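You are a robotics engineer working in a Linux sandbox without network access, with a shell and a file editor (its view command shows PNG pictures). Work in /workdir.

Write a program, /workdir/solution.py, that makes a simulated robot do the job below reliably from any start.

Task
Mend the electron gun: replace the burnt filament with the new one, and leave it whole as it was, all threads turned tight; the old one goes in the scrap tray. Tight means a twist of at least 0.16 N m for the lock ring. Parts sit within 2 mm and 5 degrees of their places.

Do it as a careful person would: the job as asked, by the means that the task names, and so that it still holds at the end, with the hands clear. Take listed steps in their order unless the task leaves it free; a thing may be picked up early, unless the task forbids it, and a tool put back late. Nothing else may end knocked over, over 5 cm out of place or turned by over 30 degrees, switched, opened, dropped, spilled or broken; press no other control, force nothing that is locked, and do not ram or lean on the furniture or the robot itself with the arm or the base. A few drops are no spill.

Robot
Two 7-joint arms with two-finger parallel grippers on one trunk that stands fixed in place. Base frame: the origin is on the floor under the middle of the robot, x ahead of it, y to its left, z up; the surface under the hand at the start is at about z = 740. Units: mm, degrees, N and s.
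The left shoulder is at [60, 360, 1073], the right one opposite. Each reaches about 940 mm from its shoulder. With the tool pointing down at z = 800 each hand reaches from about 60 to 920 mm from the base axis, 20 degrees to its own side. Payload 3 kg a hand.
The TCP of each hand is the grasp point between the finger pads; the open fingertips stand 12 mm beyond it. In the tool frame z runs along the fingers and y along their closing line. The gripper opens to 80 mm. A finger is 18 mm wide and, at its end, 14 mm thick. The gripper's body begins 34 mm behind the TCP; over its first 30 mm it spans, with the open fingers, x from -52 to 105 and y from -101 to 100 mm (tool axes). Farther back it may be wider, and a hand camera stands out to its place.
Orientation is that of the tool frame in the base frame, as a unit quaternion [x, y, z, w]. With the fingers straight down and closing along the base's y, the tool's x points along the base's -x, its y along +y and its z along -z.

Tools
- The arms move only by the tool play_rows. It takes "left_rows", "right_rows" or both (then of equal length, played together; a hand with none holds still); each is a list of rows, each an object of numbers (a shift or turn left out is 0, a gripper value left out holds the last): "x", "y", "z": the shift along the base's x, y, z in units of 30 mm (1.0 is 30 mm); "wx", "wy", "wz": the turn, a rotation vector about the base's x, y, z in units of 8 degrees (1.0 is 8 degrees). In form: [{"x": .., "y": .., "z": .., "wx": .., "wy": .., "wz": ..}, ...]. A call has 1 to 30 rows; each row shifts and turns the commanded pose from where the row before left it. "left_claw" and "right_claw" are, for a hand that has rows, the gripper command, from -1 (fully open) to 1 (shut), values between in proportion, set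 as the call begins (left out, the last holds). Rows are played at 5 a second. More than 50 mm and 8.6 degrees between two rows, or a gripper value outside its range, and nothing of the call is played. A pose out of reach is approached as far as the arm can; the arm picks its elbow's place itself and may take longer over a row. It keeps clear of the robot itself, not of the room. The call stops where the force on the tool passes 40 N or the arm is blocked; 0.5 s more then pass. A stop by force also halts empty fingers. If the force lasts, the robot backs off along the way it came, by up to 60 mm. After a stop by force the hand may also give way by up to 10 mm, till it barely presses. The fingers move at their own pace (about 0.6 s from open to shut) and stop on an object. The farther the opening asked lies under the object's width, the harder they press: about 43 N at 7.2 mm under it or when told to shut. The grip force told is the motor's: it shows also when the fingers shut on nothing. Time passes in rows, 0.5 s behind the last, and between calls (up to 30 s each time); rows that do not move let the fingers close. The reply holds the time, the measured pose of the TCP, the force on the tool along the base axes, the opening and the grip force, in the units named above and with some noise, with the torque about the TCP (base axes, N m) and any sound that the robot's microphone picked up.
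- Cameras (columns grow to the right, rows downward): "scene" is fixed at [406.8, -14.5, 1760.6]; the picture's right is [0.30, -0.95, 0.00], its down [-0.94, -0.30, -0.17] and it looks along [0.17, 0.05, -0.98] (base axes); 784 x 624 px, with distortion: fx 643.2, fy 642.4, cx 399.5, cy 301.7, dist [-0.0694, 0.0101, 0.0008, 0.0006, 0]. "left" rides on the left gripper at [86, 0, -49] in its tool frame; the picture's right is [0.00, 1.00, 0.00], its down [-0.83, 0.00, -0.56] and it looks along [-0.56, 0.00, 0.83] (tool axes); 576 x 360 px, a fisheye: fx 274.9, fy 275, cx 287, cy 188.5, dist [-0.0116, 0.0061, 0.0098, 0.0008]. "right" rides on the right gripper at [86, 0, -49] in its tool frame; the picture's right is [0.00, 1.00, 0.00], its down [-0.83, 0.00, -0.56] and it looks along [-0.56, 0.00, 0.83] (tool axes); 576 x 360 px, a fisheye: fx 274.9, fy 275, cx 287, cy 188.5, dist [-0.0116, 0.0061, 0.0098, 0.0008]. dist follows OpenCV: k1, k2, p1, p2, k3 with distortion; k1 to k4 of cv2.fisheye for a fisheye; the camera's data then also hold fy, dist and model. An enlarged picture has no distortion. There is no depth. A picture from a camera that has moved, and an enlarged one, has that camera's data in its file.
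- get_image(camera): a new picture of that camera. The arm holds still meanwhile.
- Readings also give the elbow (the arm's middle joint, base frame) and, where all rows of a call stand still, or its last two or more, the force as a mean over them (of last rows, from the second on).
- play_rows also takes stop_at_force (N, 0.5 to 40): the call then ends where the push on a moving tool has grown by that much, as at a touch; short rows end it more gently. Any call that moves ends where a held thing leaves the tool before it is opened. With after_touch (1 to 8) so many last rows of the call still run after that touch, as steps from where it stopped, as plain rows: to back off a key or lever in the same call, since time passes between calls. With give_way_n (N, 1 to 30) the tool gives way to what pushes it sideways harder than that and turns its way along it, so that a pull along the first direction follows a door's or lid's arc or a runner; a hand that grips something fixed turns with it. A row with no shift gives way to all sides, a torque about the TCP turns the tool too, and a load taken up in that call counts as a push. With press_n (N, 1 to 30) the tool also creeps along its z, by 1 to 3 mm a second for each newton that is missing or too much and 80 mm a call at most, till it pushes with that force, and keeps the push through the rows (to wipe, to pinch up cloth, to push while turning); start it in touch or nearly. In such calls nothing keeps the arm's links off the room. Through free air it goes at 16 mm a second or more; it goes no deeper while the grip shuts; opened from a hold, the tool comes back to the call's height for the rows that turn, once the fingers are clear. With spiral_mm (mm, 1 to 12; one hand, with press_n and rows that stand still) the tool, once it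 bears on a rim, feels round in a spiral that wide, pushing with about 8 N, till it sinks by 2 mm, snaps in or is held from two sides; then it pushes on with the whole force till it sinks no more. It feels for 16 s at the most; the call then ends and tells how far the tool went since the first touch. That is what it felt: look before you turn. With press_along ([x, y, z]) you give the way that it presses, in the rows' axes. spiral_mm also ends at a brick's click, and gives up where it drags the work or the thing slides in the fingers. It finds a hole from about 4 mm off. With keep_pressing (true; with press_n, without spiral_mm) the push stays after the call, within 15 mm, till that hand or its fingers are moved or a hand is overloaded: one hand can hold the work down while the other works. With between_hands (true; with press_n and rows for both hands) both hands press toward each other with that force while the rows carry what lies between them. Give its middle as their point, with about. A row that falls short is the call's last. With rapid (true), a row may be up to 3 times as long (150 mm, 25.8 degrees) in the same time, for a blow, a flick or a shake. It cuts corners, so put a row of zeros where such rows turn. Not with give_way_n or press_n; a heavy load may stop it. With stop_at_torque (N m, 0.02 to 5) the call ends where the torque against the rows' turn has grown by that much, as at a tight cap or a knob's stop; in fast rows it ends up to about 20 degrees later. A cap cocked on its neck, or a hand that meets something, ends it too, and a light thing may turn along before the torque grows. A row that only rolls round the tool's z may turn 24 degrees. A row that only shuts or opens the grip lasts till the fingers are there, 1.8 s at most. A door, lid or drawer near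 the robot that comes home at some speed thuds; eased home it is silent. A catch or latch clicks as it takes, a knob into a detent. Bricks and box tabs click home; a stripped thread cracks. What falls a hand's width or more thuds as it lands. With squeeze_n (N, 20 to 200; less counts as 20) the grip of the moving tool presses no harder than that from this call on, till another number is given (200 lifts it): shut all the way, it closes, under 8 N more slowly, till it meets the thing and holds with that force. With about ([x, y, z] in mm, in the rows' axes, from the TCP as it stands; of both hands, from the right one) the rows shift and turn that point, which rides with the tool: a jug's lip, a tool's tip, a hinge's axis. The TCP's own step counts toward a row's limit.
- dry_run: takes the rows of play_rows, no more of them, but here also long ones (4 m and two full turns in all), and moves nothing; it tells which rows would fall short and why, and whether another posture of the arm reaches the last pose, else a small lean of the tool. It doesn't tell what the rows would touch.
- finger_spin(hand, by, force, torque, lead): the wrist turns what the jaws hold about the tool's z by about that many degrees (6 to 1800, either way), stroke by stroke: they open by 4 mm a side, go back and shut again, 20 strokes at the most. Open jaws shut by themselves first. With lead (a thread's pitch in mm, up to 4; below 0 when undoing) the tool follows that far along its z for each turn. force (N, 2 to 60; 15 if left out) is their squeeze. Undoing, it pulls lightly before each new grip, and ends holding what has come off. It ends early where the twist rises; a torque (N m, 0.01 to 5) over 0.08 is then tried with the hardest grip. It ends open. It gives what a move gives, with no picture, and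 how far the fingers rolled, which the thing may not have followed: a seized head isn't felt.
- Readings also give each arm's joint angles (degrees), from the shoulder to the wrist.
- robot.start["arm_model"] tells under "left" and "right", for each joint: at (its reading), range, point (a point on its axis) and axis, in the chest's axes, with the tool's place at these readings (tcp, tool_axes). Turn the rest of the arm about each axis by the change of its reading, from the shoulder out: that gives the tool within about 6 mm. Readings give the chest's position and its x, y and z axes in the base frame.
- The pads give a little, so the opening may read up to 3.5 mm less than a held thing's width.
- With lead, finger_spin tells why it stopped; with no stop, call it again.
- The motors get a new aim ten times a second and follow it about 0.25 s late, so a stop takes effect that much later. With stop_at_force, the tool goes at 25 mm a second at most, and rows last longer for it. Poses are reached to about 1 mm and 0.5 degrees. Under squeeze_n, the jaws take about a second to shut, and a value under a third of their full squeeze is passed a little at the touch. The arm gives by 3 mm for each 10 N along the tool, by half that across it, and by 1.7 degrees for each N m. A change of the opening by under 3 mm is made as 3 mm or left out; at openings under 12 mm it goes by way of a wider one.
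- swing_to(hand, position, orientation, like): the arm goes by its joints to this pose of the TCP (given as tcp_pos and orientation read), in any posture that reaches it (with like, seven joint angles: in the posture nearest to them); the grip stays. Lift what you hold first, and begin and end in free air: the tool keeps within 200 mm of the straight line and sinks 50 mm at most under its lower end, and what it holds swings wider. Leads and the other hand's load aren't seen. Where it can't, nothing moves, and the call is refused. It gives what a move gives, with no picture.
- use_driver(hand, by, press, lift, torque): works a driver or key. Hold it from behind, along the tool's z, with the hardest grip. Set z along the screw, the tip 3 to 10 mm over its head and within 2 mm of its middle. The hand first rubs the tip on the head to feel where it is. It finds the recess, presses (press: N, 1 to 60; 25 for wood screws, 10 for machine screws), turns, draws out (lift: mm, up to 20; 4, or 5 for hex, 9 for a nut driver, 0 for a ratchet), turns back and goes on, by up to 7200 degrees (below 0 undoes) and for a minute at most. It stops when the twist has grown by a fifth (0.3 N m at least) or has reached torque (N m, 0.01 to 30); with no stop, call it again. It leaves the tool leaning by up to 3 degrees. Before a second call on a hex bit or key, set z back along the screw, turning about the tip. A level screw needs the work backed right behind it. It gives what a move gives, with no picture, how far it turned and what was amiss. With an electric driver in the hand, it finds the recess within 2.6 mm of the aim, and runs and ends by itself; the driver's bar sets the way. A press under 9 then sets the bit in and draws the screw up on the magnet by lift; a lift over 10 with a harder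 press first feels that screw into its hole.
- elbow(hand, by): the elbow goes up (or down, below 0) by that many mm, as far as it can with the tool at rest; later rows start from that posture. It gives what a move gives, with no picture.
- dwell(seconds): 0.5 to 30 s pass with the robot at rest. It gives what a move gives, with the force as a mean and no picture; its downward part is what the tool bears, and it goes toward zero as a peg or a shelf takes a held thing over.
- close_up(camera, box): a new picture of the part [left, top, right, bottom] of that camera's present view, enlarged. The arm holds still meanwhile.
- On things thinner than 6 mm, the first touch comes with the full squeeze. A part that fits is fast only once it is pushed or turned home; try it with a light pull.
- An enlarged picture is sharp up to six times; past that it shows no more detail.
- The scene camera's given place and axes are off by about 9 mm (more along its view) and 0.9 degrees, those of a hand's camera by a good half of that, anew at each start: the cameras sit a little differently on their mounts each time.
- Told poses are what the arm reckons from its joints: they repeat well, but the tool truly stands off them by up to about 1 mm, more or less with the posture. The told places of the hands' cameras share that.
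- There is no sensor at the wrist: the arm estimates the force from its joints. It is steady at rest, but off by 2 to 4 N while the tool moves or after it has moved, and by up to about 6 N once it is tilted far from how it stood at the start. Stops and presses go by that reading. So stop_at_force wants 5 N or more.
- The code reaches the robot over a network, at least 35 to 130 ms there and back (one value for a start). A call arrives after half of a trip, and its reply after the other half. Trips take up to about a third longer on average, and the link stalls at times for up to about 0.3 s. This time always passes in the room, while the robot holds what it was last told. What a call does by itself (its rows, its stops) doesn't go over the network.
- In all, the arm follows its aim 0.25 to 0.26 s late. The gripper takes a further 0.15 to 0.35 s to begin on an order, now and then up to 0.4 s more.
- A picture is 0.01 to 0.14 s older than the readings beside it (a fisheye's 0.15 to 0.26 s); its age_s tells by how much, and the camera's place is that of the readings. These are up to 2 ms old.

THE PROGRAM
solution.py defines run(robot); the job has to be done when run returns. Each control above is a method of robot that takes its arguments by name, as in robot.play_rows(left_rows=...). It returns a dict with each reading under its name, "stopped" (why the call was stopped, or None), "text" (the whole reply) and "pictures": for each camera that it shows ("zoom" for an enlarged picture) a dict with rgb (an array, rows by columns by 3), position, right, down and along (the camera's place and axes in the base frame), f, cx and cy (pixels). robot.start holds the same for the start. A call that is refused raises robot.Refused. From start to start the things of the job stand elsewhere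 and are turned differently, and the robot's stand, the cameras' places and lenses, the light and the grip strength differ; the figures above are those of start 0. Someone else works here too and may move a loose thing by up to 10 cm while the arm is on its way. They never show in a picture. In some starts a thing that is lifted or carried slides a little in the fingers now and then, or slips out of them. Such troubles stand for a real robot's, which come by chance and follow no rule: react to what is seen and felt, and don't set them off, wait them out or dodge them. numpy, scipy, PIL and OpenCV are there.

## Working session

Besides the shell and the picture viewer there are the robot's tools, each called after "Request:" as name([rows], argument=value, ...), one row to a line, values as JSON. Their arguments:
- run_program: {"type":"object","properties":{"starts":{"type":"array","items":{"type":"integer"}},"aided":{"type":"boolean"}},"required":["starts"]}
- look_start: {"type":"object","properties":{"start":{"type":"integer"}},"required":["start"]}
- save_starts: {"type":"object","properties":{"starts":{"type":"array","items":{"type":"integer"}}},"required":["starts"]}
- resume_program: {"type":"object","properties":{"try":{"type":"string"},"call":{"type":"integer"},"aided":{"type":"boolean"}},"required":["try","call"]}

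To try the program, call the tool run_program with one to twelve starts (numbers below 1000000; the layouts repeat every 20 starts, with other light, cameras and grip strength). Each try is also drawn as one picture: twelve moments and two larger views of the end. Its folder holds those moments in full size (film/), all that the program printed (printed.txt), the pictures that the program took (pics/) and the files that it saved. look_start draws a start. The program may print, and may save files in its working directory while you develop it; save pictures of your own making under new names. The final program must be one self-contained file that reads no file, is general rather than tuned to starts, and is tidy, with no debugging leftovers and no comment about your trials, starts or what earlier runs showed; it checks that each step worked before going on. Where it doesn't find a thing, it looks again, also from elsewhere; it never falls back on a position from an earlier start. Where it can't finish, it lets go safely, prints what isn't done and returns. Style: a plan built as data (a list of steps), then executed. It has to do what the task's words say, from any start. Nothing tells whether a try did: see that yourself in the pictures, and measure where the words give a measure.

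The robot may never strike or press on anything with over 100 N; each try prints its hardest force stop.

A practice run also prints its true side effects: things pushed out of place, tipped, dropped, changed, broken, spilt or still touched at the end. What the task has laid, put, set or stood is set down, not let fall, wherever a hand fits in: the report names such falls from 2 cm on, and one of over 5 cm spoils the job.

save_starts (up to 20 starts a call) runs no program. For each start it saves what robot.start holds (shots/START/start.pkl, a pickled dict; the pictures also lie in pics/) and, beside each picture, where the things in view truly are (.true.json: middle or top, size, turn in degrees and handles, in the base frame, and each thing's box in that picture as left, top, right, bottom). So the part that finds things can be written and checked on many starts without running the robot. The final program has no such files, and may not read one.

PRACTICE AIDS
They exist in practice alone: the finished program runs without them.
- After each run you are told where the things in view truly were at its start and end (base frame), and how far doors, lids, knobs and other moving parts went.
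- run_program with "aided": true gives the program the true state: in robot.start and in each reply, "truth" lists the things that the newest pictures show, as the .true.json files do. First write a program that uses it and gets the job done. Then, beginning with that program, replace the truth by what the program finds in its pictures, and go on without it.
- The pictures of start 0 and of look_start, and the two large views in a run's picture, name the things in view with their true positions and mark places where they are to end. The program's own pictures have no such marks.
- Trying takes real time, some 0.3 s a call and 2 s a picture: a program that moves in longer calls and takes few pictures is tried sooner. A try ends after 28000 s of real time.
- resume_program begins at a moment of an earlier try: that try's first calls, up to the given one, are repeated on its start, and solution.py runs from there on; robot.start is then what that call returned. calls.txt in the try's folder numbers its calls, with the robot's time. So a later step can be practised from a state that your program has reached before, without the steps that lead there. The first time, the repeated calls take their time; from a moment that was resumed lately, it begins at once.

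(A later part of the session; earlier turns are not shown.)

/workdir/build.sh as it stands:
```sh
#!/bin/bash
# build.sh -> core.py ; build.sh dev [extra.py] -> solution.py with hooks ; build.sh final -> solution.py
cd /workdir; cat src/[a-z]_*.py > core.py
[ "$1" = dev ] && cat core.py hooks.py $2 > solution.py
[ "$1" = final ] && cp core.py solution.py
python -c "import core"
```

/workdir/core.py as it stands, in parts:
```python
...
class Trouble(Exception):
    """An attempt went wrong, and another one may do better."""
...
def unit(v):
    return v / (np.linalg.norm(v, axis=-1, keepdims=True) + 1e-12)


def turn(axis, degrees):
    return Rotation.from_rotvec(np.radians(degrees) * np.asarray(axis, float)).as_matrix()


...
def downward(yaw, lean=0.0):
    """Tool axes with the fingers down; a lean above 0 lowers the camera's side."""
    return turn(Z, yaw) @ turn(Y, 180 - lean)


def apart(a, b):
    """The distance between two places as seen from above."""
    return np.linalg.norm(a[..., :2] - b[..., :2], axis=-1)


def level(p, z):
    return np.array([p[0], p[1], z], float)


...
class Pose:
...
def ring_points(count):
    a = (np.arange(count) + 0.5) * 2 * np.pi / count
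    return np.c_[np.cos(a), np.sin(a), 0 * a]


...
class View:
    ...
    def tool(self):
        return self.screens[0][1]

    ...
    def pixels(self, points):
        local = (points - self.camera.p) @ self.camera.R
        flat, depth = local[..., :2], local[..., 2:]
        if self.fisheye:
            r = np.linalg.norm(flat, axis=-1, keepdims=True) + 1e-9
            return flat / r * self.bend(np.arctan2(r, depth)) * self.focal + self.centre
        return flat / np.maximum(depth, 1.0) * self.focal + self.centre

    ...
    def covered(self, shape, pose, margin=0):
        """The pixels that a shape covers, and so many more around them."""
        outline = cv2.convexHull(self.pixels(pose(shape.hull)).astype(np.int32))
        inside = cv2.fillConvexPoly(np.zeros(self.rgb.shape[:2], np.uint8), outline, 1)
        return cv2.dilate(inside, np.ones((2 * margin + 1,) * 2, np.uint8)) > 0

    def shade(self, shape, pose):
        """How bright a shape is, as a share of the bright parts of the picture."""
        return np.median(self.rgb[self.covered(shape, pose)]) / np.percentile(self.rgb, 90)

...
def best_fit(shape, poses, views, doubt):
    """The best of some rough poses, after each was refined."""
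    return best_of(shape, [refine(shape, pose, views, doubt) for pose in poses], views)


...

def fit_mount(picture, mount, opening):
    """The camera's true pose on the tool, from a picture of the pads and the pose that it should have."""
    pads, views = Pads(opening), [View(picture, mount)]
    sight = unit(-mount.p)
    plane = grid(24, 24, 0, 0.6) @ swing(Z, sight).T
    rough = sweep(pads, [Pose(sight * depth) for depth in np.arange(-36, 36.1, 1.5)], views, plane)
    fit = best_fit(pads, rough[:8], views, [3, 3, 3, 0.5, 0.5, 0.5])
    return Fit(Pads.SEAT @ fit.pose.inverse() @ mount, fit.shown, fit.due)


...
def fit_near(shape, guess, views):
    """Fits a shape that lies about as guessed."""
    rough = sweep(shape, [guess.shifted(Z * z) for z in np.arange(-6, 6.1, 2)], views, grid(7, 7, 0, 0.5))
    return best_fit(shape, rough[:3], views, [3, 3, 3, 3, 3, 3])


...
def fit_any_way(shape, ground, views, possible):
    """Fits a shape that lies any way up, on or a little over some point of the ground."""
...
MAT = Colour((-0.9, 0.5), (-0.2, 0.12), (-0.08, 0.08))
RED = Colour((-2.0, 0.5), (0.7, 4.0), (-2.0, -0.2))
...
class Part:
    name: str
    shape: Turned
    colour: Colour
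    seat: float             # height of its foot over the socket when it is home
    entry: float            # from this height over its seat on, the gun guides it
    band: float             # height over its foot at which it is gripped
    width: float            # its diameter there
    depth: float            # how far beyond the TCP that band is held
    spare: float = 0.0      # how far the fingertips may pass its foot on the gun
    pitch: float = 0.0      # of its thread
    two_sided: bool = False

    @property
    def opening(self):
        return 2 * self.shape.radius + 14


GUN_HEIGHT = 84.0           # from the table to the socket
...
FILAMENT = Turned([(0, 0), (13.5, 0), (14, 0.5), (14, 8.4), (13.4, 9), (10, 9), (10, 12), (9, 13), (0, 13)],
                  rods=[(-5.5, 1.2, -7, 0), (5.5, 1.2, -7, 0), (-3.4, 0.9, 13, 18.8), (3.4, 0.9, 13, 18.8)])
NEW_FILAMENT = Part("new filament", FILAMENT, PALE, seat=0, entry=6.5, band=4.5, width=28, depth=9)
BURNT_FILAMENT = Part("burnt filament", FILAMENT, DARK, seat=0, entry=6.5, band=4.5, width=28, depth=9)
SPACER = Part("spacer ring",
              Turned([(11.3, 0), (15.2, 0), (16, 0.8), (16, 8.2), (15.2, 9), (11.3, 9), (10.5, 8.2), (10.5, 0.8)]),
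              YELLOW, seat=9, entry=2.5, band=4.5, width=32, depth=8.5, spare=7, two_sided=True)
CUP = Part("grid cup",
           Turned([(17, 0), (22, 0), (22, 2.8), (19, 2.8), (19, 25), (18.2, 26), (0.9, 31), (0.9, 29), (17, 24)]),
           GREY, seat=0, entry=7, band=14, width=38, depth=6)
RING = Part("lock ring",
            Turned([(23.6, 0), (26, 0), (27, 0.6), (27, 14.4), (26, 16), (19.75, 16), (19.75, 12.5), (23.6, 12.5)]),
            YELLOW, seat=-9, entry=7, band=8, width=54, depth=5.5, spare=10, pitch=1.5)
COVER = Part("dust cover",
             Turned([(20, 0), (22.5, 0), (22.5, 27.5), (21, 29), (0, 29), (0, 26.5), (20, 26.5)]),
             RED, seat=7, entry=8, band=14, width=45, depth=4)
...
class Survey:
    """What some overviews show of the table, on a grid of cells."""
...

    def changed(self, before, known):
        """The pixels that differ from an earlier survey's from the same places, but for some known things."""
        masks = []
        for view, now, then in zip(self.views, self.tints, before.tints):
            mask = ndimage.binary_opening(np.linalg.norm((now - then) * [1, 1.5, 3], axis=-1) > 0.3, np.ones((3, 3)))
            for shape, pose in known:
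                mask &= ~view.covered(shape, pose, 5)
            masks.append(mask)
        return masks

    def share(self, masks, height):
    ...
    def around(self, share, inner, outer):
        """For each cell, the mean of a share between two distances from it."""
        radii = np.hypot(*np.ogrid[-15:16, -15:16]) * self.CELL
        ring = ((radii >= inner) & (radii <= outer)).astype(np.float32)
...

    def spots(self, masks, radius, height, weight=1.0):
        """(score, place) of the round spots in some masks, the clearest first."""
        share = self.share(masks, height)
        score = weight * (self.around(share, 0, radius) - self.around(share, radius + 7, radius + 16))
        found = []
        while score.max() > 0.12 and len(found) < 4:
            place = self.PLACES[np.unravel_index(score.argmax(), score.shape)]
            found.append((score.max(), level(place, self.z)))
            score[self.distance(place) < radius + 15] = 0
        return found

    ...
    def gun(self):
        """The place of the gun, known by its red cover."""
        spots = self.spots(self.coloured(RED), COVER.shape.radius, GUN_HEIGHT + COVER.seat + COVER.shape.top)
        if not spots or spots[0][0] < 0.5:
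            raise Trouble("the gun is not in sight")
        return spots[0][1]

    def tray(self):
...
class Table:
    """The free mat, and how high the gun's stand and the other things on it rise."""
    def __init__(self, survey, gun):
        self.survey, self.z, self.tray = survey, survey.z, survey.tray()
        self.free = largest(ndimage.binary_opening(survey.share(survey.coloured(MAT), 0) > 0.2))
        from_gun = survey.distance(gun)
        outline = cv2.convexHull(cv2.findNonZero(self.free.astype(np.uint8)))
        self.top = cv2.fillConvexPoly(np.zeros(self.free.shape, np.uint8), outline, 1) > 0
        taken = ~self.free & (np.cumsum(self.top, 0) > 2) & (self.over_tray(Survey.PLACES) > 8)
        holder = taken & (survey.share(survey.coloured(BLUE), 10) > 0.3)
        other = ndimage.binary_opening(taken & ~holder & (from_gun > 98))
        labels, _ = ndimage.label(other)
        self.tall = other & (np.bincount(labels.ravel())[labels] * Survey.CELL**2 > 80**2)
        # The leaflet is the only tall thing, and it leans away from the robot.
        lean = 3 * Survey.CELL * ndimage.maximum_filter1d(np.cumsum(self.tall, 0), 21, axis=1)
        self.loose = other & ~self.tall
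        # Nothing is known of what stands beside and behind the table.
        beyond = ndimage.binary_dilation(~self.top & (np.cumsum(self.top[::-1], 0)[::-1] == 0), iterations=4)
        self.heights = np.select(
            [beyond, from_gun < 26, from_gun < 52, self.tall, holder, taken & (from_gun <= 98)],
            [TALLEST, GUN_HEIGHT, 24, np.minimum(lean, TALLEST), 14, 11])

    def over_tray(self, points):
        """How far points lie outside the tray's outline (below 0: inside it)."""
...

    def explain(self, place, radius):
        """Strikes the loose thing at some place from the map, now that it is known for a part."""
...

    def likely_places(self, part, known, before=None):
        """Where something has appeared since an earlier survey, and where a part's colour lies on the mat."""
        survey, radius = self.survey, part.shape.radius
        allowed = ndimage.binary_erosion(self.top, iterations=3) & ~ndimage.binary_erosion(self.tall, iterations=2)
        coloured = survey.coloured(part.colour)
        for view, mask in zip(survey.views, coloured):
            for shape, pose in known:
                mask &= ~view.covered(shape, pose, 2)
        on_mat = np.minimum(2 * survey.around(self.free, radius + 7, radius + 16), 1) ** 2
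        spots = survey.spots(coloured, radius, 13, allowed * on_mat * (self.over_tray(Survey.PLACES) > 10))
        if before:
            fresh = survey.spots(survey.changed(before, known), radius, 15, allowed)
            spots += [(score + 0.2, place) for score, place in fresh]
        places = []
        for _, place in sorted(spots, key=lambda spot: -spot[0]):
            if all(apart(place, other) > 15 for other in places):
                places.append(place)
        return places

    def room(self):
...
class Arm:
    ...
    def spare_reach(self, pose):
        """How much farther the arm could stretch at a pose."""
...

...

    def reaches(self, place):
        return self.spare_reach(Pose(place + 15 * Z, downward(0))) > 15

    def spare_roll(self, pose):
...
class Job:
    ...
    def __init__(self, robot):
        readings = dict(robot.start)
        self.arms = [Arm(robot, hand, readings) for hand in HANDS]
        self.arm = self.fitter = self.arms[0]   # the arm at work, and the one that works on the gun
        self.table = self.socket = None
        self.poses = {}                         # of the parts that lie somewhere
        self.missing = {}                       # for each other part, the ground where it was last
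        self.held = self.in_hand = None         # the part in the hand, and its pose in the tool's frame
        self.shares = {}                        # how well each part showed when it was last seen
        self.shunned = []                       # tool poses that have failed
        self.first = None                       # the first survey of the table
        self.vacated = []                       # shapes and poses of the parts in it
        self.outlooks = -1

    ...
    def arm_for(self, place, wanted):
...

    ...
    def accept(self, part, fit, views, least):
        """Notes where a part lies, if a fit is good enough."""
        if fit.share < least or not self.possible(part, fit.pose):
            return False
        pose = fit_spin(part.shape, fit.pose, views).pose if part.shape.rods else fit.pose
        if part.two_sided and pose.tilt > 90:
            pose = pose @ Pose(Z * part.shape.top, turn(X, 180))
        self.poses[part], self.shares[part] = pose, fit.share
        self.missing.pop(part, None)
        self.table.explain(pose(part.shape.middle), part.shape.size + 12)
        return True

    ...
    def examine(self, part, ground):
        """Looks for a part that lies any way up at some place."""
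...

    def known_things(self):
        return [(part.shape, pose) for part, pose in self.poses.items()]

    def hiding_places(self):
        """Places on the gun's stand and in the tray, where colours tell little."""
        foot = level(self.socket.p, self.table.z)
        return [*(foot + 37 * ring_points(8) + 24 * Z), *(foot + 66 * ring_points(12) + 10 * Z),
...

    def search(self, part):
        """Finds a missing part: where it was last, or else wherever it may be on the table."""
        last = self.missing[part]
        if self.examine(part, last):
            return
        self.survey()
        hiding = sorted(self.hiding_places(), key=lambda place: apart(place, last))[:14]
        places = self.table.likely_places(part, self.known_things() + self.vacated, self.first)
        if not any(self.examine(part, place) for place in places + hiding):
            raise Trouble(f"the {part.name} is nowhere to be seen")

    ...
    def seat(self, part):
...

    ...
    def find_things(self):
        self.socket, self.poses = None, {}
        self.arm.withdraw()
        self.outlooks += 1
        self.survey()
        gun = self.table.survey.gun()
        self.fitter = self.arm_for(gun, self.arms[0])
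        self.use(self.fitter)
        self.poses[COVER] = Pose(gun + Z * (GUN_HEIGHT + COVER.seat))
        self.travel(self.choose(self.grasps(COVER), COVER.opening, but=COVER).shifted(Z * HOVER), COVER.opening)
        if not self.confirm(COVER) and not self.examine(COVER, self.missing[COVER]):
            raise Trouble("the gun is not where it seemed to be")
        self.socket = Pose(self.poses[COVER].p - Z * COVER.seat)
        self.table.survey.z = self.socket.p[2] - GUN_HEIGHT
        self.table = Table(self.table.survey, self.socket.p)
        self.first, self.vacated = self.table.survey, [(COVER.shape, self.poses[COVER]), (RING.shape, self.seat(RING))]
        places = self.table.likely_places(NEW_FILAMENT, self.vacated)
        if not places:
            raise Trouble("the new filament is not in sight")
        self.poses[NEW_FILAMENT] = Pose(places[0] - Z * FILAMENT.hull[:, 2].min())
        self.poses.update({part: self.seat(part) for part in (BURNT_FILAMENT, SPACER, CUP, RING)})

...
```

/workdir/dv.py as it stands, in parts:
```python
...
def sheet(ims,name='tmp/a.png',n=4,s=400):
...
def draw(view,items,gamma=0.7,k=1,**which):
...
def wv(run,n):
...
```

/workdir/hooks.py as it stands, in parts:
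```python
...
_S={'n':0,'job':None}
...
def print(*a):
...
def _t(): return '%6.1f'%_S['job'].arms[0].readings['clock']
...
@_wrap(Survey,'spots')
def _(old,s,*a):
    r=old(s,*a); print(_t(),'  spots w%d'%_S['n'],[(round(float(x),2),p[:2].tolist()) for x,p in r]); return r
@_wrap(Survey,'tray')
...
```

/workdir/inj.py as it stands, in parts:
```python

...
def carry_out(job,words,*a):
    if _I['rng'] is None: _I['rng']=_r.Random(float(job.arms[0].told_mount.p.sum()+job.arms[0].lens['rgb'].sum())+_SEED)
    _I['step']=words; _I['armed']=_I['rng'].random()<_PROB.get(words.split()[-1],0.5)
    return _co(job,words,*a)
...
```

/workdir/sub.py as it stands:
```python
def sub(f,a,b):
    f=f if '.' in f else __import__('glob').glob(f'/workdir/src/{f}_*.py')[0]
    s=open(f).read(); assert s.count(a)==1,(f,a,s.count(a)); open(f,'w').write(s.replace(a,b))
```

View /workdir/tmp/a.png

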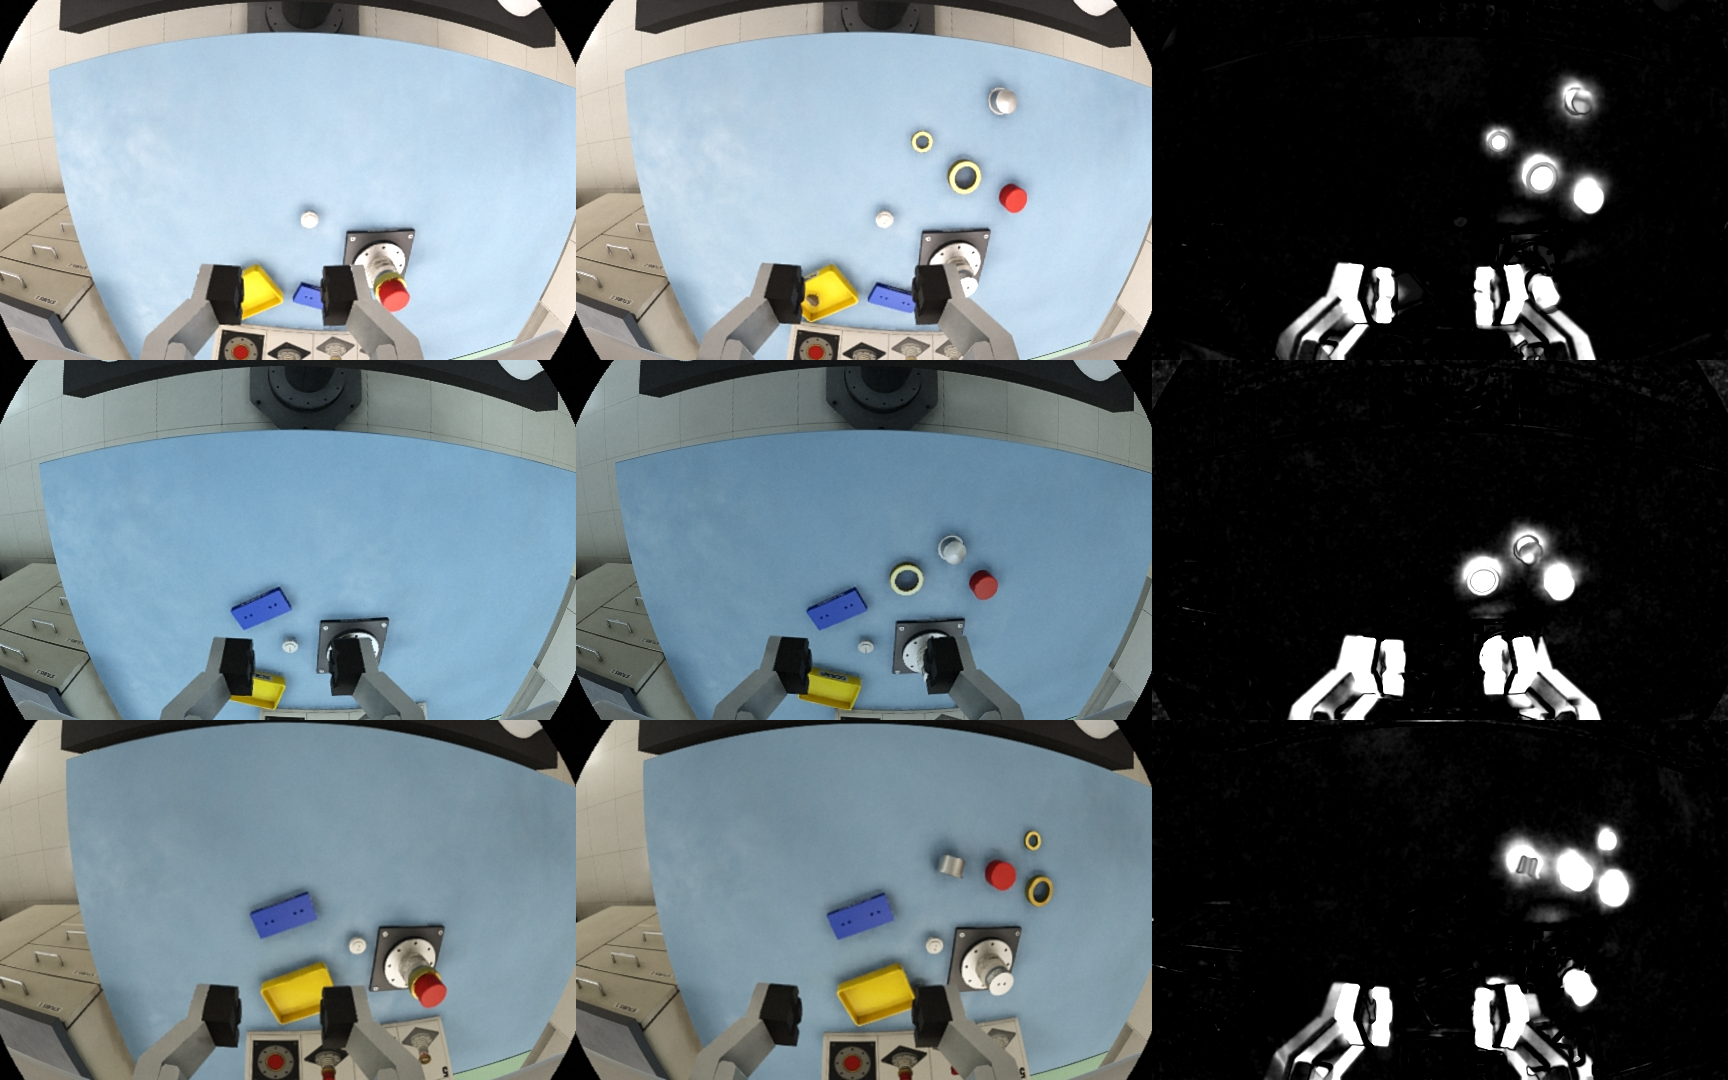

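```bash
cd /workdir && cat > tmp/e1.py <<'E'
from sub import sub
sub('e','''    def changed(self, before, known):
        """The pixels that differ from an earlier survey's from the same places, but for some known things."""
        masks = []
        for view, now, then in zip(self.views, self.tints, before.tints):
            mask = ndimage.binary_opening(np.linalg.norm((now - then) * [1, 1.5, 3], axis=-1) > 0.3, np.ones((3, 3)))
            for shape, pose in known:
                mask &= ~view.covered(shape, pose, 5)
            masks.append(mask)
        return masks
''','''    def changed(self, before):
        """The pixels that differ from those of an earlier survey from the same places."""
        masks, play = [], np.ones((5, 5), np.uint8)
        for views in zip(self.views, before.views):
            now, then = (np.sqrt(cv2.GaussianBlur(view.rgb.astype(np.float32), (0, 0), 1) + 8) for view in views)
            then *= np.median(now / then, (0, 1))
            beyond = np.maximum(np.maximum(now - cv2.dilate(then, play), cv2.erode(then, play) - now), 0)
            masks.append(np.linalg.norm(beyond, axis=2) > 0.13 * np.median(now))
        return masks

    def without(self, masks, things, margin):
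        """Some masks, less the pixels of some (shape, pose) things."""
        for shape, pose in things:
            masks = [mask & ~view.covered(shape, pose, margin) for view, mask in zip(self.views, masks)]
        return masks
''')
sub('e','''    def likely_places(self, part, known, before=None):
        """Where something has appeared since an earlier survey, and where a part's colour lies on the mat."""
        survey, radius = self.survey, part.shape.radius
        allowed = ndimage.binary_erosion(self.top, iterations=3) & ~ndimage.binary_erosion(self.tall, iterations=2)
        coloured = survey.coloured(part.colour)
        for view, mask in zip(survey.views, coloured):
            for shape, pose in known:
                mask &= ~view.covered(shape, pose, 2)
        on_mat = np.minimum(2 * survey.around(self.free, radius + 7, radius + 16), 1) ** 2
        spots = survey.spots(coloured, radius, 13, allowed * on_mat * (self.over_tray(Survey.PLACES) > 10))
        if before:
            fresh = survey.spots(survey.changed(before, known), radius, 15, allowed)
            spots += [(score + 0.2, place) for score, place in fresh]
        places = []
        for _, place in sorted(spots, key=lambda spot: -spot[0]):
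            if all(apart(place, other) > 15 for other in places):
                places.append(place)
        return places
''','''    def spots_like(self, part, known):
        """Where a part's colour lies on the mat, apart from some known things."""
        survey, radius = self.survey, part.shape.radius
        on_mat = np.minimum(2 * survey.around(self.free, radius + 7, radius + 16), 1) ** 2
        weight = on_mat * self.open * (self.over_tray(Survey.PLACES) > 10)
        return survey.spots(survey.without(survey.coloured(part.colour), known, 2), radius, 13, weight)

    def spots_since(self, before, part, known):
        """Where something of a part's size has come or gone since an earlier survey, apart from some known things."""
        survey = self.survey
        return survey.spots(survey.without(survey.changed(before), known, 6), part.shape.radius, 15, self.open)
''')
sub('e','''        self.loose = other & ~self.tall
''','''        self.loose = other & ~self.tall
        self.open = ndimage.binary_erosion(self.top, iterations=3) & ~ndimage.binary_erosion(self.tall, iterations=2)
''')
sub('e','''        """(score, place) of the round spots in some masks, the clearest first."""
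        share = self.share(masks, height)
        score = weight * (self.around(share, 0, radius) - self.around(share, radius + 7, radius + 16))
        found = []
        while score.max() > 0.12 and len(found) < 4:
            place = self.PLACES[np.unravel_index(score.argmax(), score.shape)]
            found.append((score.max(), level(place, self.z)))
''','''        """The places of the round spots in some masks, the clearest first."""
        share = self.share(masks, height)
        score = weight * (self.around(share, 0, radius) - self.around(share, radius + 7, radius + 16))
        found = []
        while score.max() > least and len(found) < 4:
            place = self.PLACES[np.unravel_index(score.argmax(), score.shape)]
            found.append(level(place, self.z))
''')
sub('e','def spots(self, masks, radius, height, weight=1.0):','def spots(self, masks, radius, height, weight=1.0, least=0.12):')
sub('e','''        spots = self.spots(self.coloured(RED), COVER.shape.radius, GUN_HEIGHT + COVER.seat + COVER.shape.top)
        if not spots or spots[0][0] < 0.5:
            raise Trouble("the gun is not in sight")
        return spots[0][1]
''','''        spots = self.spots(self.coloured(RED), COVER.shape.radius, GUN_HEIGHT + COVER.seat + COVER.shape.top, least=0.5)
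        if not spots:
            raise Trouble("the gun is not in sight")
        return spots[0]
''')
E
python tmp/e1.py; ./build.sh
cat > t17.py <<'E'
from dv import *
import re,sys
PARTS={p.name:p for p in (NEW_FILAMENT,BURNT_FILAMENT,SPACER,CUP,RING,COVER)}
I=lambda ps:[p[:2].astype(int).tolist() for p in ps]
for s in (81,82,83,86,88,93,94):
    run=f'016_start{s}'; L=open(f'runs/{run}/log.txt').read().split('\n')
    sv=[(i,int(m[1])) for i,l in enumerate(L) if (m:=re.search(r'spots w(\d+)',l)) and i>12]
    first=Survey([wv(run,n) for n in (3,4,7,8)],740); gun=level(first.gun(),824); 
    c=wv(run,10).poses['dust cover'].p; gun=level(c,824)
    vac=[(COVER.shape,Pose(gun+7*Z)),(RING.shape,Pose(gun-9*Z))]
    f=Table(first,gun).spots_like(NEW_FILAMENT,vac); print(s,'first',I(f)); vac.append((FILAMENT,Pose(f[0]+7*Z)))
    for i,n in sv[:7]:
        vs=[wv(run,n-k) for k in (3,2,1,0)]; vs.sort(key=lambda v:v.hand)
        nxt=next(l for l in L[i+1:] if ' x2 ' in l or 'Not done' in l); 
        m=re.search(r'x2 (.*?) \[',nxt)
        if not m: continue
        part=PARTS[m[1]]; same=np.linalg.norm(vs[0].tool.p-first.views[0].tool.p)<5
        if not same: continue
        S=Survey(vs,740); T=Table(S,gun); known=[(PARTS[k].shape,P) for k,P in vs[-1].poses.items()]
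        for sh,P in known: T.explain(P(sh.middle),sh.size+12)
        inj=[l for l in L[:i] if 'INJ' in l][-1]
        print('  ',n,part.name,I(T.spots_since(first,part,known+vac)),I(T.spots_like(part,known)),inj.split('truth')[-1][-28:])
E
python t17.py
```

```text
81 first [[654, -69], [945, 312], [861, -84], [891, 267]]
   78 spacer ring [[489, 123]] []  [-722.0, -464.0, 16.0] 90
   121 spacer ring [[489, 123], [516, 174]] []  [-722.0, -464.0, 16.0] 90
82 first [[525, -33], [783, -204], [789, -150], [840, 186]]
   52 burnt filament [[699, -162], [687, -135], [453, 180]] [[561, 108], [900, -306], [561, 78], [630, 159]]  [702.0, -163.0, 755.0] 144
   129 lock ring [] [[708, -219], [747, -195]]  [504.0, -179.0, 27.0] 90
83 first [[525, -99], [687, 501], [663, 108], [666, 207]]
   69 grid cup [[324, 210], [360, 201], [351, 237]] [[339, 228], [525, 237], [525, 147], [612, 150]]  [336.0, 219.0, 756.0] 162
   97 grid cup [[321, 210], [357, 201], [339, 243]] [[339, 228], [525, 237], [957, -408], [525, 147]]  [336.0, 219.0, 756.0] 162
86 first [[426, -126], [783, -246], [978, 474], [783, -216]]
88 first [[534, 48], [741, -132], [738, -99], [930, 468]]
   49 burnt filament [[621, 33], [393, 105], [366, 54], [372, 138]] [[621, 36], [513, 111], [510, 159], [618, 195]]  [625.0, 35.0, 752.0] 30
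93 first [[492, -147], [726, -159], [717, 231], [723, -129]]
   47 grid cup [[492, 87], [393, 75], [330, 18]] [[951, 618], [525, -42], [609, -39], [231, 615]]  [505.0, 84.0, 760.0] 98
94 first [[453, -168], [918, -189], [690, -3], [975, -282]]
   76 spacer ring [[489, -138], [297, 159]] [[492, -141]] ring at [ -1.2 -53.2  37.9] 
```

```bash
cd /workdir && cat > tmp/e1.py <<'E'
from sub import sub
sub('e','''        """The pixels that differ from those of an earlier survey from the same places."""
        masks, play = [], np.ones((5, 5), np.uint8)
        for views in zip(self.views, before.views):
''','''        """The pixels that differ from those of an earlier survey from the same places, and show no mat."""
        masks, play = [], np.ones((5, 5), np.uint8)
        for mat, *views in zip(self.coloured(MAT), self.views, before.views):
''')
sub('e','masks.append(np.linalg.norm(beyond, axis=2) > 0.13 * np.median(now))','masks.append(~mat & (np.linalg.norm(beyond, axis=2) > 0.1 * np.median(now)))')
sub('e','has come or gone since','has appeared since')
E
python tmp/e1.py; ./build.sh; sed -i 's/; vac.append((FILAMENT,Pose(f\[0\]+7\*Z)))//' t17.py; python t17.py | grep -v first
```

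```text
   78 spacer ring [] []  [-722.0, -464.0, 16.0] 90
   121 spacer ring [] []  [-722.0, -464.0, 16.0] 90
   52 burnt filament [[699, -162], [687, -135]] [[561, 108], [900, -306], [561, 78], [630, 159]]  [702.0, -163.0, 755.0] 144
   129 lock ring [] [[708, -219], [747, -195]]  [504.0, -179.0, 27.0] 90
   69 grid cup [[339, 225]] [[339, 228], [525, 237], [525, 147], [612, 150]]  [336.0, 219.0, 756.0] 162
   97 grid cup [[336, 225], [948, 651]] [[339, 228], [525, 237], [957, -408], [525, 147]]  [336.0, 219.0, 756.0] 162
   49 burnt filament [[624, 33]] [[621, 36], [513, 111], [510, 159], [618, 195]]  [625.0, 35.0, 752.0] 30
   47 grid cup [[501, 84]] [[951, 618], [525, -42], [609, -39], [231, 615]]  [505.0, 84.0, 760.0] 98
   76 spacer ring [[492, -141]] [[492, -141]] ring at [ -1.2 -53.2  37.9] 
```

```bash
cd /workdir && cat > tmp/e1.py <<'E'
from sub import sub
sub('g','''        self.vacated = []                       # shapes and poses of the parts in it
''','')
sub('g','''    def known_things(self):
        return [(part.shape, pose) for part, pose in self.poses.items()]

''','''    def known_things(self):
        """Shapes and poses of the parts that lie somewhere, and of the gun's head as it was."""
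        poses = [*self.poses.items(), *((part, self.seat(part)) for part in (RING, COVER))]
        return [(part.shape, pose) for part, pose in poses]

''')
sub('g','''        hiding = sorted(self.hiding_places(), key=lambda place: apart(place, last))[:14]
        places = self.table.likely_places(part, self.known_things() + self.vacated, self.first)
        if not any(self.examine(part, place) for place in places + hiding):
''','''        table, known = self.table, self.known_things()
        places = table.spots_since(self.first, part, known) + table.spots_like(part, known)[:2]
        places += sorted(self.hiding_places(), key=lambda place: apart(place, last))[:14]
        if not any(self.examine(part, place) for place in places if self.arm_for(place, self.arm).reaches(place, -60)):
''')
sub('f','''    def reaches(self, place):
        return self.spare_reach(Pose(place + 15 * Z, downward(0))) > 15
''','''    def reaches(self, place, spare=15):
        return self.spare_reach(Pose(place + 15 * Z, downward(0))) > spare
''')
sub('g','''        self.first, self.vacated = self.table.survey, [(COVER.shape, self.poses[COVER]), (RING.shape, self.seat(RING))]
        places = self.table.likely_places(NEW_FILAMENT, self.vacated)
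''','''        self.first = self.table.survey
        places = self.table.spots_like(NEW_FILAMENT, self.known_things())
''')
E
python tmp/e1.py; ./build.sh; grep -n -E "x2 " runs/016_start83/log.txt | head -8 | cut -c1-170;  grep -n -E "x2 " runs/016_start86/log.txt | tail -5 | cut -c1-170; grep -n -E "x2 " runs/016_start93/log.txt | tail -8 | cut -c1-170
cat > t19.py <<'E'
from dv import *
import time
ims=[]
for run,n,part,g in (('016_start83',59,CUP,(336,228)),('016_start86',41,CUP,(555,135)),('016_start88',34,CUP,(468,114)),('016_start93',19,COVER,(330,-21)),('016_start93',34,RING,(411,54))):
    vs=[wv(run,n-1),wv(run,n)]; t=time.time()
    f=fit_any_way(part.shape,np.array([*g,740.]),vs,lambda P:-3<P(part.shape.hull)[:,2].min()-740<30)
    print(run,n,f.pose(part.shape.middle),round(f.pose.tilt),round(f.share,2),round(time.time()-t,1))
    ims+=[draw(v,[(part.shape,f.pose)]) for v in vs]
sheet(ims,n=5,s=330)
E
python t19.py
```

```text
67: 312.8   NO w39 x2 spacer ring [571.6 194.4 829.3] tilt 20.2 share 0.18  truth [439.0, 185.0, 744.0] 180
70: 347.6   saw w45 x2 spacer ring [438.5 184.5 745.4] tilt 0.7 share 0.40  truth [439.0, 185.0, 744.0] 180
84: 397.6   NO w53 x2 grid cup [584.3 191.4 845.2] tilt 121.7 share 0.27  truth [336.0, 219.0, 756.0] 162
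87: 431.9   NO w59 x2 grid cup [335.6 218.9 756. ] tilt 162.1 share 0.32  truth [336.0, 219.0, 756.0] 162
88: 449.9   NO w61 x2 grid cup [615.6 149.8 754.3] tilt 87.4 share 0.17  truth [336.0, 219.0, 756.0] 162
89: 464.2   NO w63 x2 grid cup [542.4 224.8 779.1] tilt 40.7 share 0.12  truth [336.0, 219.0, 756.0] 162
106: 476.1   NO w65 x2 grid cup [570.6 191.9 835. ] tilt 21.9 share 0.18  truth [336.0, 219.0, 756.0] 162
109: 512.0   NO w71 x2 grid cup [335.9 218.8 756.1] tilt 162.0 share 0.30  truth [336.0, 219.0, 756.0] 162
18:  52.5   saw w13 x2 dust cover [470.5  11.8 754.5] tilt 0.2 share 0.53  truth [471.0, 12.0, 754.0] 0
38: 221.8   saw w22 x2 lock ring [470.3 126.5 748.4] tilt 0.1 share 0.48  truth [470.0, 126.0, 748.0] 0
50: 267.5   NO w29 x2 grid cup [550.3  95.7 775.1] tilt 116.2 share 0.17  truth [552.0, 129.0, 760.0] 98
69: 307.6   NO w35 x2 grid cup [548.8  60.1 767. ] tilt 64.4 share 0.22  truth [552.0, 129.0, 760.0] 98
72: 342.5   saw w41 x2 grid cup [552.1 128.5 759.8] tilt 97.3 share 0.39  truth [552.0, 129.0, 760.0] 98
44: 307.8   saw w34 x2 lock ring [413.2  55.7 748.1] tilt 179.0 share 0.40  truth [414.0, 56.0, 748.0] 180
50: 341.9   saw w39 x2 lock ring [425.   84.  767.2] tilt 90.4 share 0.40  truth [426.0, 84.0, 767.0] 90
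57: 376.8   NO w43 x2 grid cup [534.4  53.1 765.3] tilt 72.1 share 0.22  truth [505.0, 84.0, 760.0] 98
76: 419.0   NO w49 x2 grid cup [531.4  50.7 749.7] tilt 68.7 share 0.17  truth [505.0, 84.0, 760.0] 98
79: 457.5   NO w55 x2 grid cup [587.4 -38.6 776.7] tilt 132.7 share 0.20  truth [505.0, 84.0, 760.0] 98
80: 472.9   NO w57 x2 grid cup [531.7 -29.  754.5] tilt 130.0 share 0.30  truth [505.0, 84.0, 760.0] 98
81: 490.0   NO w59 x2 grid cup [601.7  20.6 780.1] tilt 51.0 share 0.16  truth [505.0, 84.0, 760.0] 98
82: 507.4   saw w61 x2 grid cup [ 843.3 -174.   719.4] tilt 131.7 share 0.50  truth [505.0, 84.0, 760.0] 98
016_start83 59 [335.62 218.95 755.98] 162 0.43 4.0
016_start86 41 [552.1  128.46 759.79] 97 0.43 6.2
016_start88 34 [462.44 108.23 755.79] 162 0.43 6.2
016_start93 19 [332.47 -25.   755.52] 1 0.72 4.4
016_start93 34 [413.25  55.74 748.09] 179 0.42 4.7
```

View /workdir/tmp/a.png

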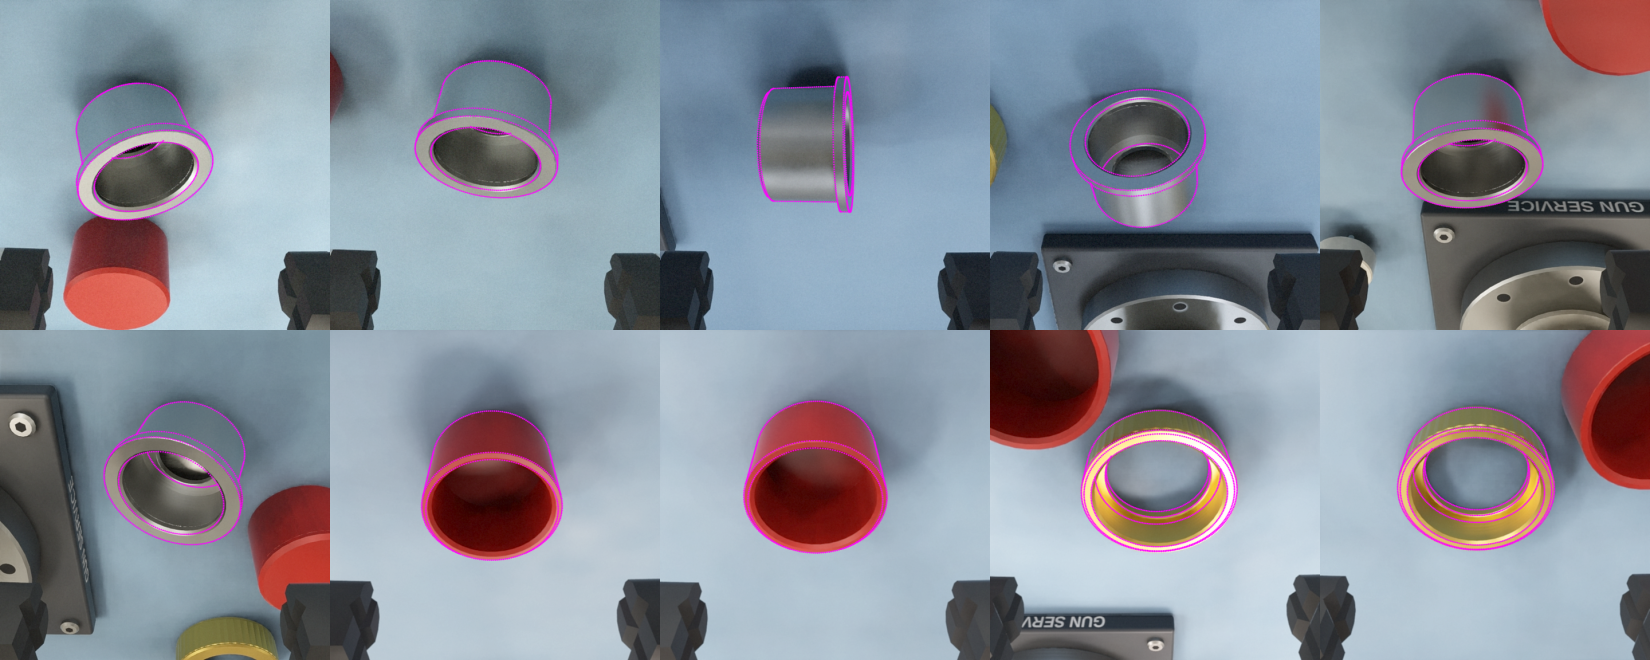

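```bash
cd /workdir && grep -h -E "dust cover.*(180|179|178)$" runs/016_start9[34]/log.txt | head -6 | cut -c1-150; cat > t20.py <<'E'
from dv import *
import re,glob
S=COVER.shape
def flip(P): return P@Pose(Z*(S.top+S.bottom),turn(X,180))
def test(run,ns,mid):
    vs=[wv(run,n) for n in ns]; out=[]
    for P in (Pose(mid-S.middle),flip(Pose(mid-S.middle))):
        f=fit_near(S,P,vs); al=[best_fit(S,[f.pose],[v],[.5]*6) for v in vs]
        out.append('%s shown %.0f due %.0f merit %.0f'%(f.pose(S.middle),sum(a.shown for a in al),sum(a.due for a in al),sum(a.merit for a in al)))
    P=Pose(mid-S.middle); r=[]
    for v in vs:
        def b(rad):
            px=v.pixels(P(ring_points(24)*rad+Z*S.top)).astype(int); return v.rgb[px[:,1].clip(0,v.rgb.shape[0]-1),px[:,0].clip(0,v.rgb.shape[1]-1),0]
        r.append(round(np.percentile(b(12),25)/np.median(b(20.6)),2))
    print(run,ns,*out,r,sep=' | ')
test('016_start93',(18,19),np.array([332.5,-25,754.5]))
test('016_start94',(18,19),np.array([272,143,754.5]))
test('016_start86',(12,13),np.array([470.5,11.8,754.5]))
for run in sorted(glob.glob('runs/015*'))[:12]:
    l=[l for l in open(run+'/log.txt') if 'saw' in l and 'dust cover' in l][3]
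    m=re.search(r'w(\d+) x1 dust cover \[(.*?)\]',l); test(run[5:],(int(m[1]),),np.array(m[2].split(),float))
E
python t20.py
```

```text
INJ drop dust cover at [-77.8 -18.1  51.3] truth [333.0, -25.0, 754.0] 180
  55.0   NO w13 x2 dust cover [444.7 -17.  778.2] tilt 142.1 share 0.17  truth [333.0, -25.0, 754.0] 180
  88.1   saw w19 x2 dust cover [332.5 -25.  755.5] tilt 0.5 share 0.65  truth [333.0, -25.0, 754.0] 180
  93.1   saw w20 x1 dust cover [332.3 -24.7 755.3] tilt 0.4 share 0.71  truth [333.0, -25.0, 754.0] 180
 108.5   saw w22 x1 dust cover [362.8  21.5 755.1] tilt 0.3 share 0.69  truth [363.0, 21.0, 754.0] 180
INJ drop dust cover at [-27.3   2.4  62.1] truth [272.0, 143.0, 754.0] 180
016_start93 | (18, 19) | [332.47 -25.   755.52] shown 351 due 480 merit 231 | [332.46 -24.99 754.02] shown 359 due 594 merit 210 | [np.float64(0.23), np.float64(0.36)]
016_start94 | (18, 19) | [271.44 142.52 756.07] shown 325 due 476 merit 206 | [271.44 142.53 754.57] shown 325 due 592 merit 177 | [np.float64(0.24), np.float64(0.33)]
016_start86 | (12, 13) | [470.46  11.84 754.55] shown 285 due 431 merit 178 | [470.53  11.82 753.15] shown 253 due 552 merit 115 | [np.float64(0.98), np.float64(0.99)]
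015_start61 | (51,) | [516.77  95.57 754.25] shown 188 due 233 merit 129 | [516.79  95.51 752.9 ] shown 163 due 293 merit 89 | [np.float64(0.95)]
015_start63 | (58,) | [420.28 255.59 754.03] shown 182 due 232 merit 124 | [420.28 255.55 752.7 ] shown 162 due 294 merit 88 | [np.float64(0.99)]
015_start64 | (52,) | [594.39 197.43 753.43] shown 170 due 230 merit 113 | [594.4  197.5  752.15] shown 141 due 292 merit 68 | [np.float64(0.98)]
015_start65 | (52,) | [534.49 233.64 753.29] shown 183 due 235 merit 124 | [534.49 233.68 751.91] shown 161 due 294 merit 87 | [np.float64(1.0)]
015_start67 | (54,) | [426.21  29.58 754.18] shown 190 due 236 merit 131 | [426.2   29.57 752.74] shown 175 due 295 merit 101 | [np.float64(1.0)]
015_start68 | (50,) | [431.47 230.68 754.22] shown 174 due 231 merit 117 | [431.53 230.63 752.95] shown 152 due 292 merit 79 | [np.float64(0.91)]
015_start69 | (64,) | [464.23 -41.3  753.76] shown 177 due 233 merit 119 | [464.2  -41.32 752.38] shown 154 due 294 merit 81 | [np.float64(1.02)]
015_start70 | (58,) | [563.9   84.02 754.73] shown 194 due 231 merit 136 | [563.84  83.98 753.44] shown 161 due 292 merit 88 | [np.float64(0.96)]
015_start72 | (49,) | [471.72 230.95 753.54] shown 171 due 234 merit 112 | [471.74 230.91 752.17] shown 153 due 294 merit 79 | [np.float64(0.98)]
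015_start73 | (50,) | [411.25 -21.26 753.86] shown 171 due 234 merit 112 | [411.23 -21.25 752.46] shown 149 due 294 merit 76 | [np.float64(0.95)]
015_start75 | (55,) | [410.67 210.57 753.65] shown 191 due 233 merit 132 | [410.71 210.53 752.33] shown 165 due 293 merit 92 | [np.float64(0.99)]
015_start76 | (55,) | [628.16 358.94 753.82] shown 184 due 231 merit 127 | [628.14 359.01 752.54] shown 151 due 292 merit 78 | [np.float64(0.98)]
```

```bash
cd /workdir && cat > tmp/e1.py <<'E'
from sub import sub
sub('c','''def fit_mount(picture''','''def ends_mistaken(shape, pose, views):
    """Whether a cap lies the other way round than a pose has it: its open end is dark within the rim."""
    for view in views:
        toward = unit(view.camera.p - pose(shape.middle)) @ pose.axis
        if abs(toward) > 0.5:
            end = Z * (shape.top if toward > 0 else shape.bottom)
            within, rim = (view.brightness(pose(end + r * shape.radius * ring_points(24))) for r in (0.53, 0.92))
            return (np.percentile(within, 25) < 0.55 * np.median(rim)) == (toward > 0)
    return False


def fit_mount(picture''')
sub('c','''    def shade(self, shape, pose):''','''    def brightness(self, points):
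        return ndimage.map_coordinates(self.rgb.max(2), self.pixels(points).T[::-1], order=0, mode="nearest")

    def shade(self, shape, pose):''')
sub('g','''        if part.two_sided and pose.tilt > 90:
''','''        if part is SPACER and pose.tilt > 90 or part is COVER and ends_mistaken(part.shape, pose, views):
''')
sub('d',', two_sided=True)',')')
sub('d','''    two_sided: bool = False
''','')
E
python tmp/e1.py; ./build.sh; cat > t20.py <<'E'
from dv import *
import re,glob
S=COVER.shape; R=[]
for run in sorted(glob.glob('runs/01[3-6]*')):
  for l in open(run+'/log.txt'):
    m=re.search(r'saw w(\d+) x. dust cover \[(.*?)\] tilt (\S+).* (\d+)$',l)
    if m and float(m[3])<5:
        v=wv(run[5:],int(m[1])); P=Pose(np.array(m[2].split(),float)-S.middle)
        a,b=(v.brightness(P(Z*S.top+r*S.radius*ring_points(24))) for r in (.53,.92))
        R.append((int(m[4]),np.percentile(a,25)/np.median(b),ends_mistaken(S,P,[v])))
R=np.array(R); u=R[:,0]<90
print(u.sum(),np.sort(R[u,1])[:8],R[u,2].sum(),'|',np.sort(R[~u,1]),R[~u,2].sum())
E
python t20.py
```

```text
Traceback (most recent call last):
  File "/workdir/t20.py", line 5, in <module>
    for l in open(run+'/log.txt'):
             ~~~~^^^^^^^^^^^^^^^^
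FileNotFoundError: [Errno 2] No such file or directory: 'runs/013_start62/log.txt'
```

```bash
cd /workdir && sed -i "s/01\[3-6\]/01[4-6]/" t20.py && python t20.py
```

```text
Traceback (most recent call last):
  File "/workdir/t20.py", line 5, in <module>
    for l in open(run+'/log.txt'):
             ~~~~^^^^^^^^^^^^^^^^
FileNotFoundError: [Errno 2] No such file or directory: 'runs/014_start60/log.txt'
```

```bash
cd /workdir && sed -i "s/01\[4-6\]/01[5-6]/" t20.py && python t20.py
```

```text
88 [0.89 0.9  0.91 0.91 0.91 0.91 0.92 0.92] 0.0 | [0.3  0.31 0.33 0.34 0.37] 5.0
```

```bash
cd /workdir && python - <<'E'
s=open('hooks.py').read()
s=s.replace('''def _(old,s,*a):
    r=old(s,*a); print(_t(),'  spots w%d'%_S['n'],[(round(float(x),2),p[:2].tolist()) for x,p in r]); return r''','''def _(old,s,*a,**k):
    r=old(s,*a,**k); print(_t(),'  spots w%d'%_S['n'],[p[:2].astype(int).tolist() for p in r]); return r''')
open('hooks.py','w').write(s)
s=open('inj.py').read()
s=s.replace("_PROB.get(words.split()[-1],0.5)","_PROB.get(words.split()[-1],0.3)")
open('inj.py','w').write(s)
E
./build.sh dev inj.py
```

```text
(no output)
```

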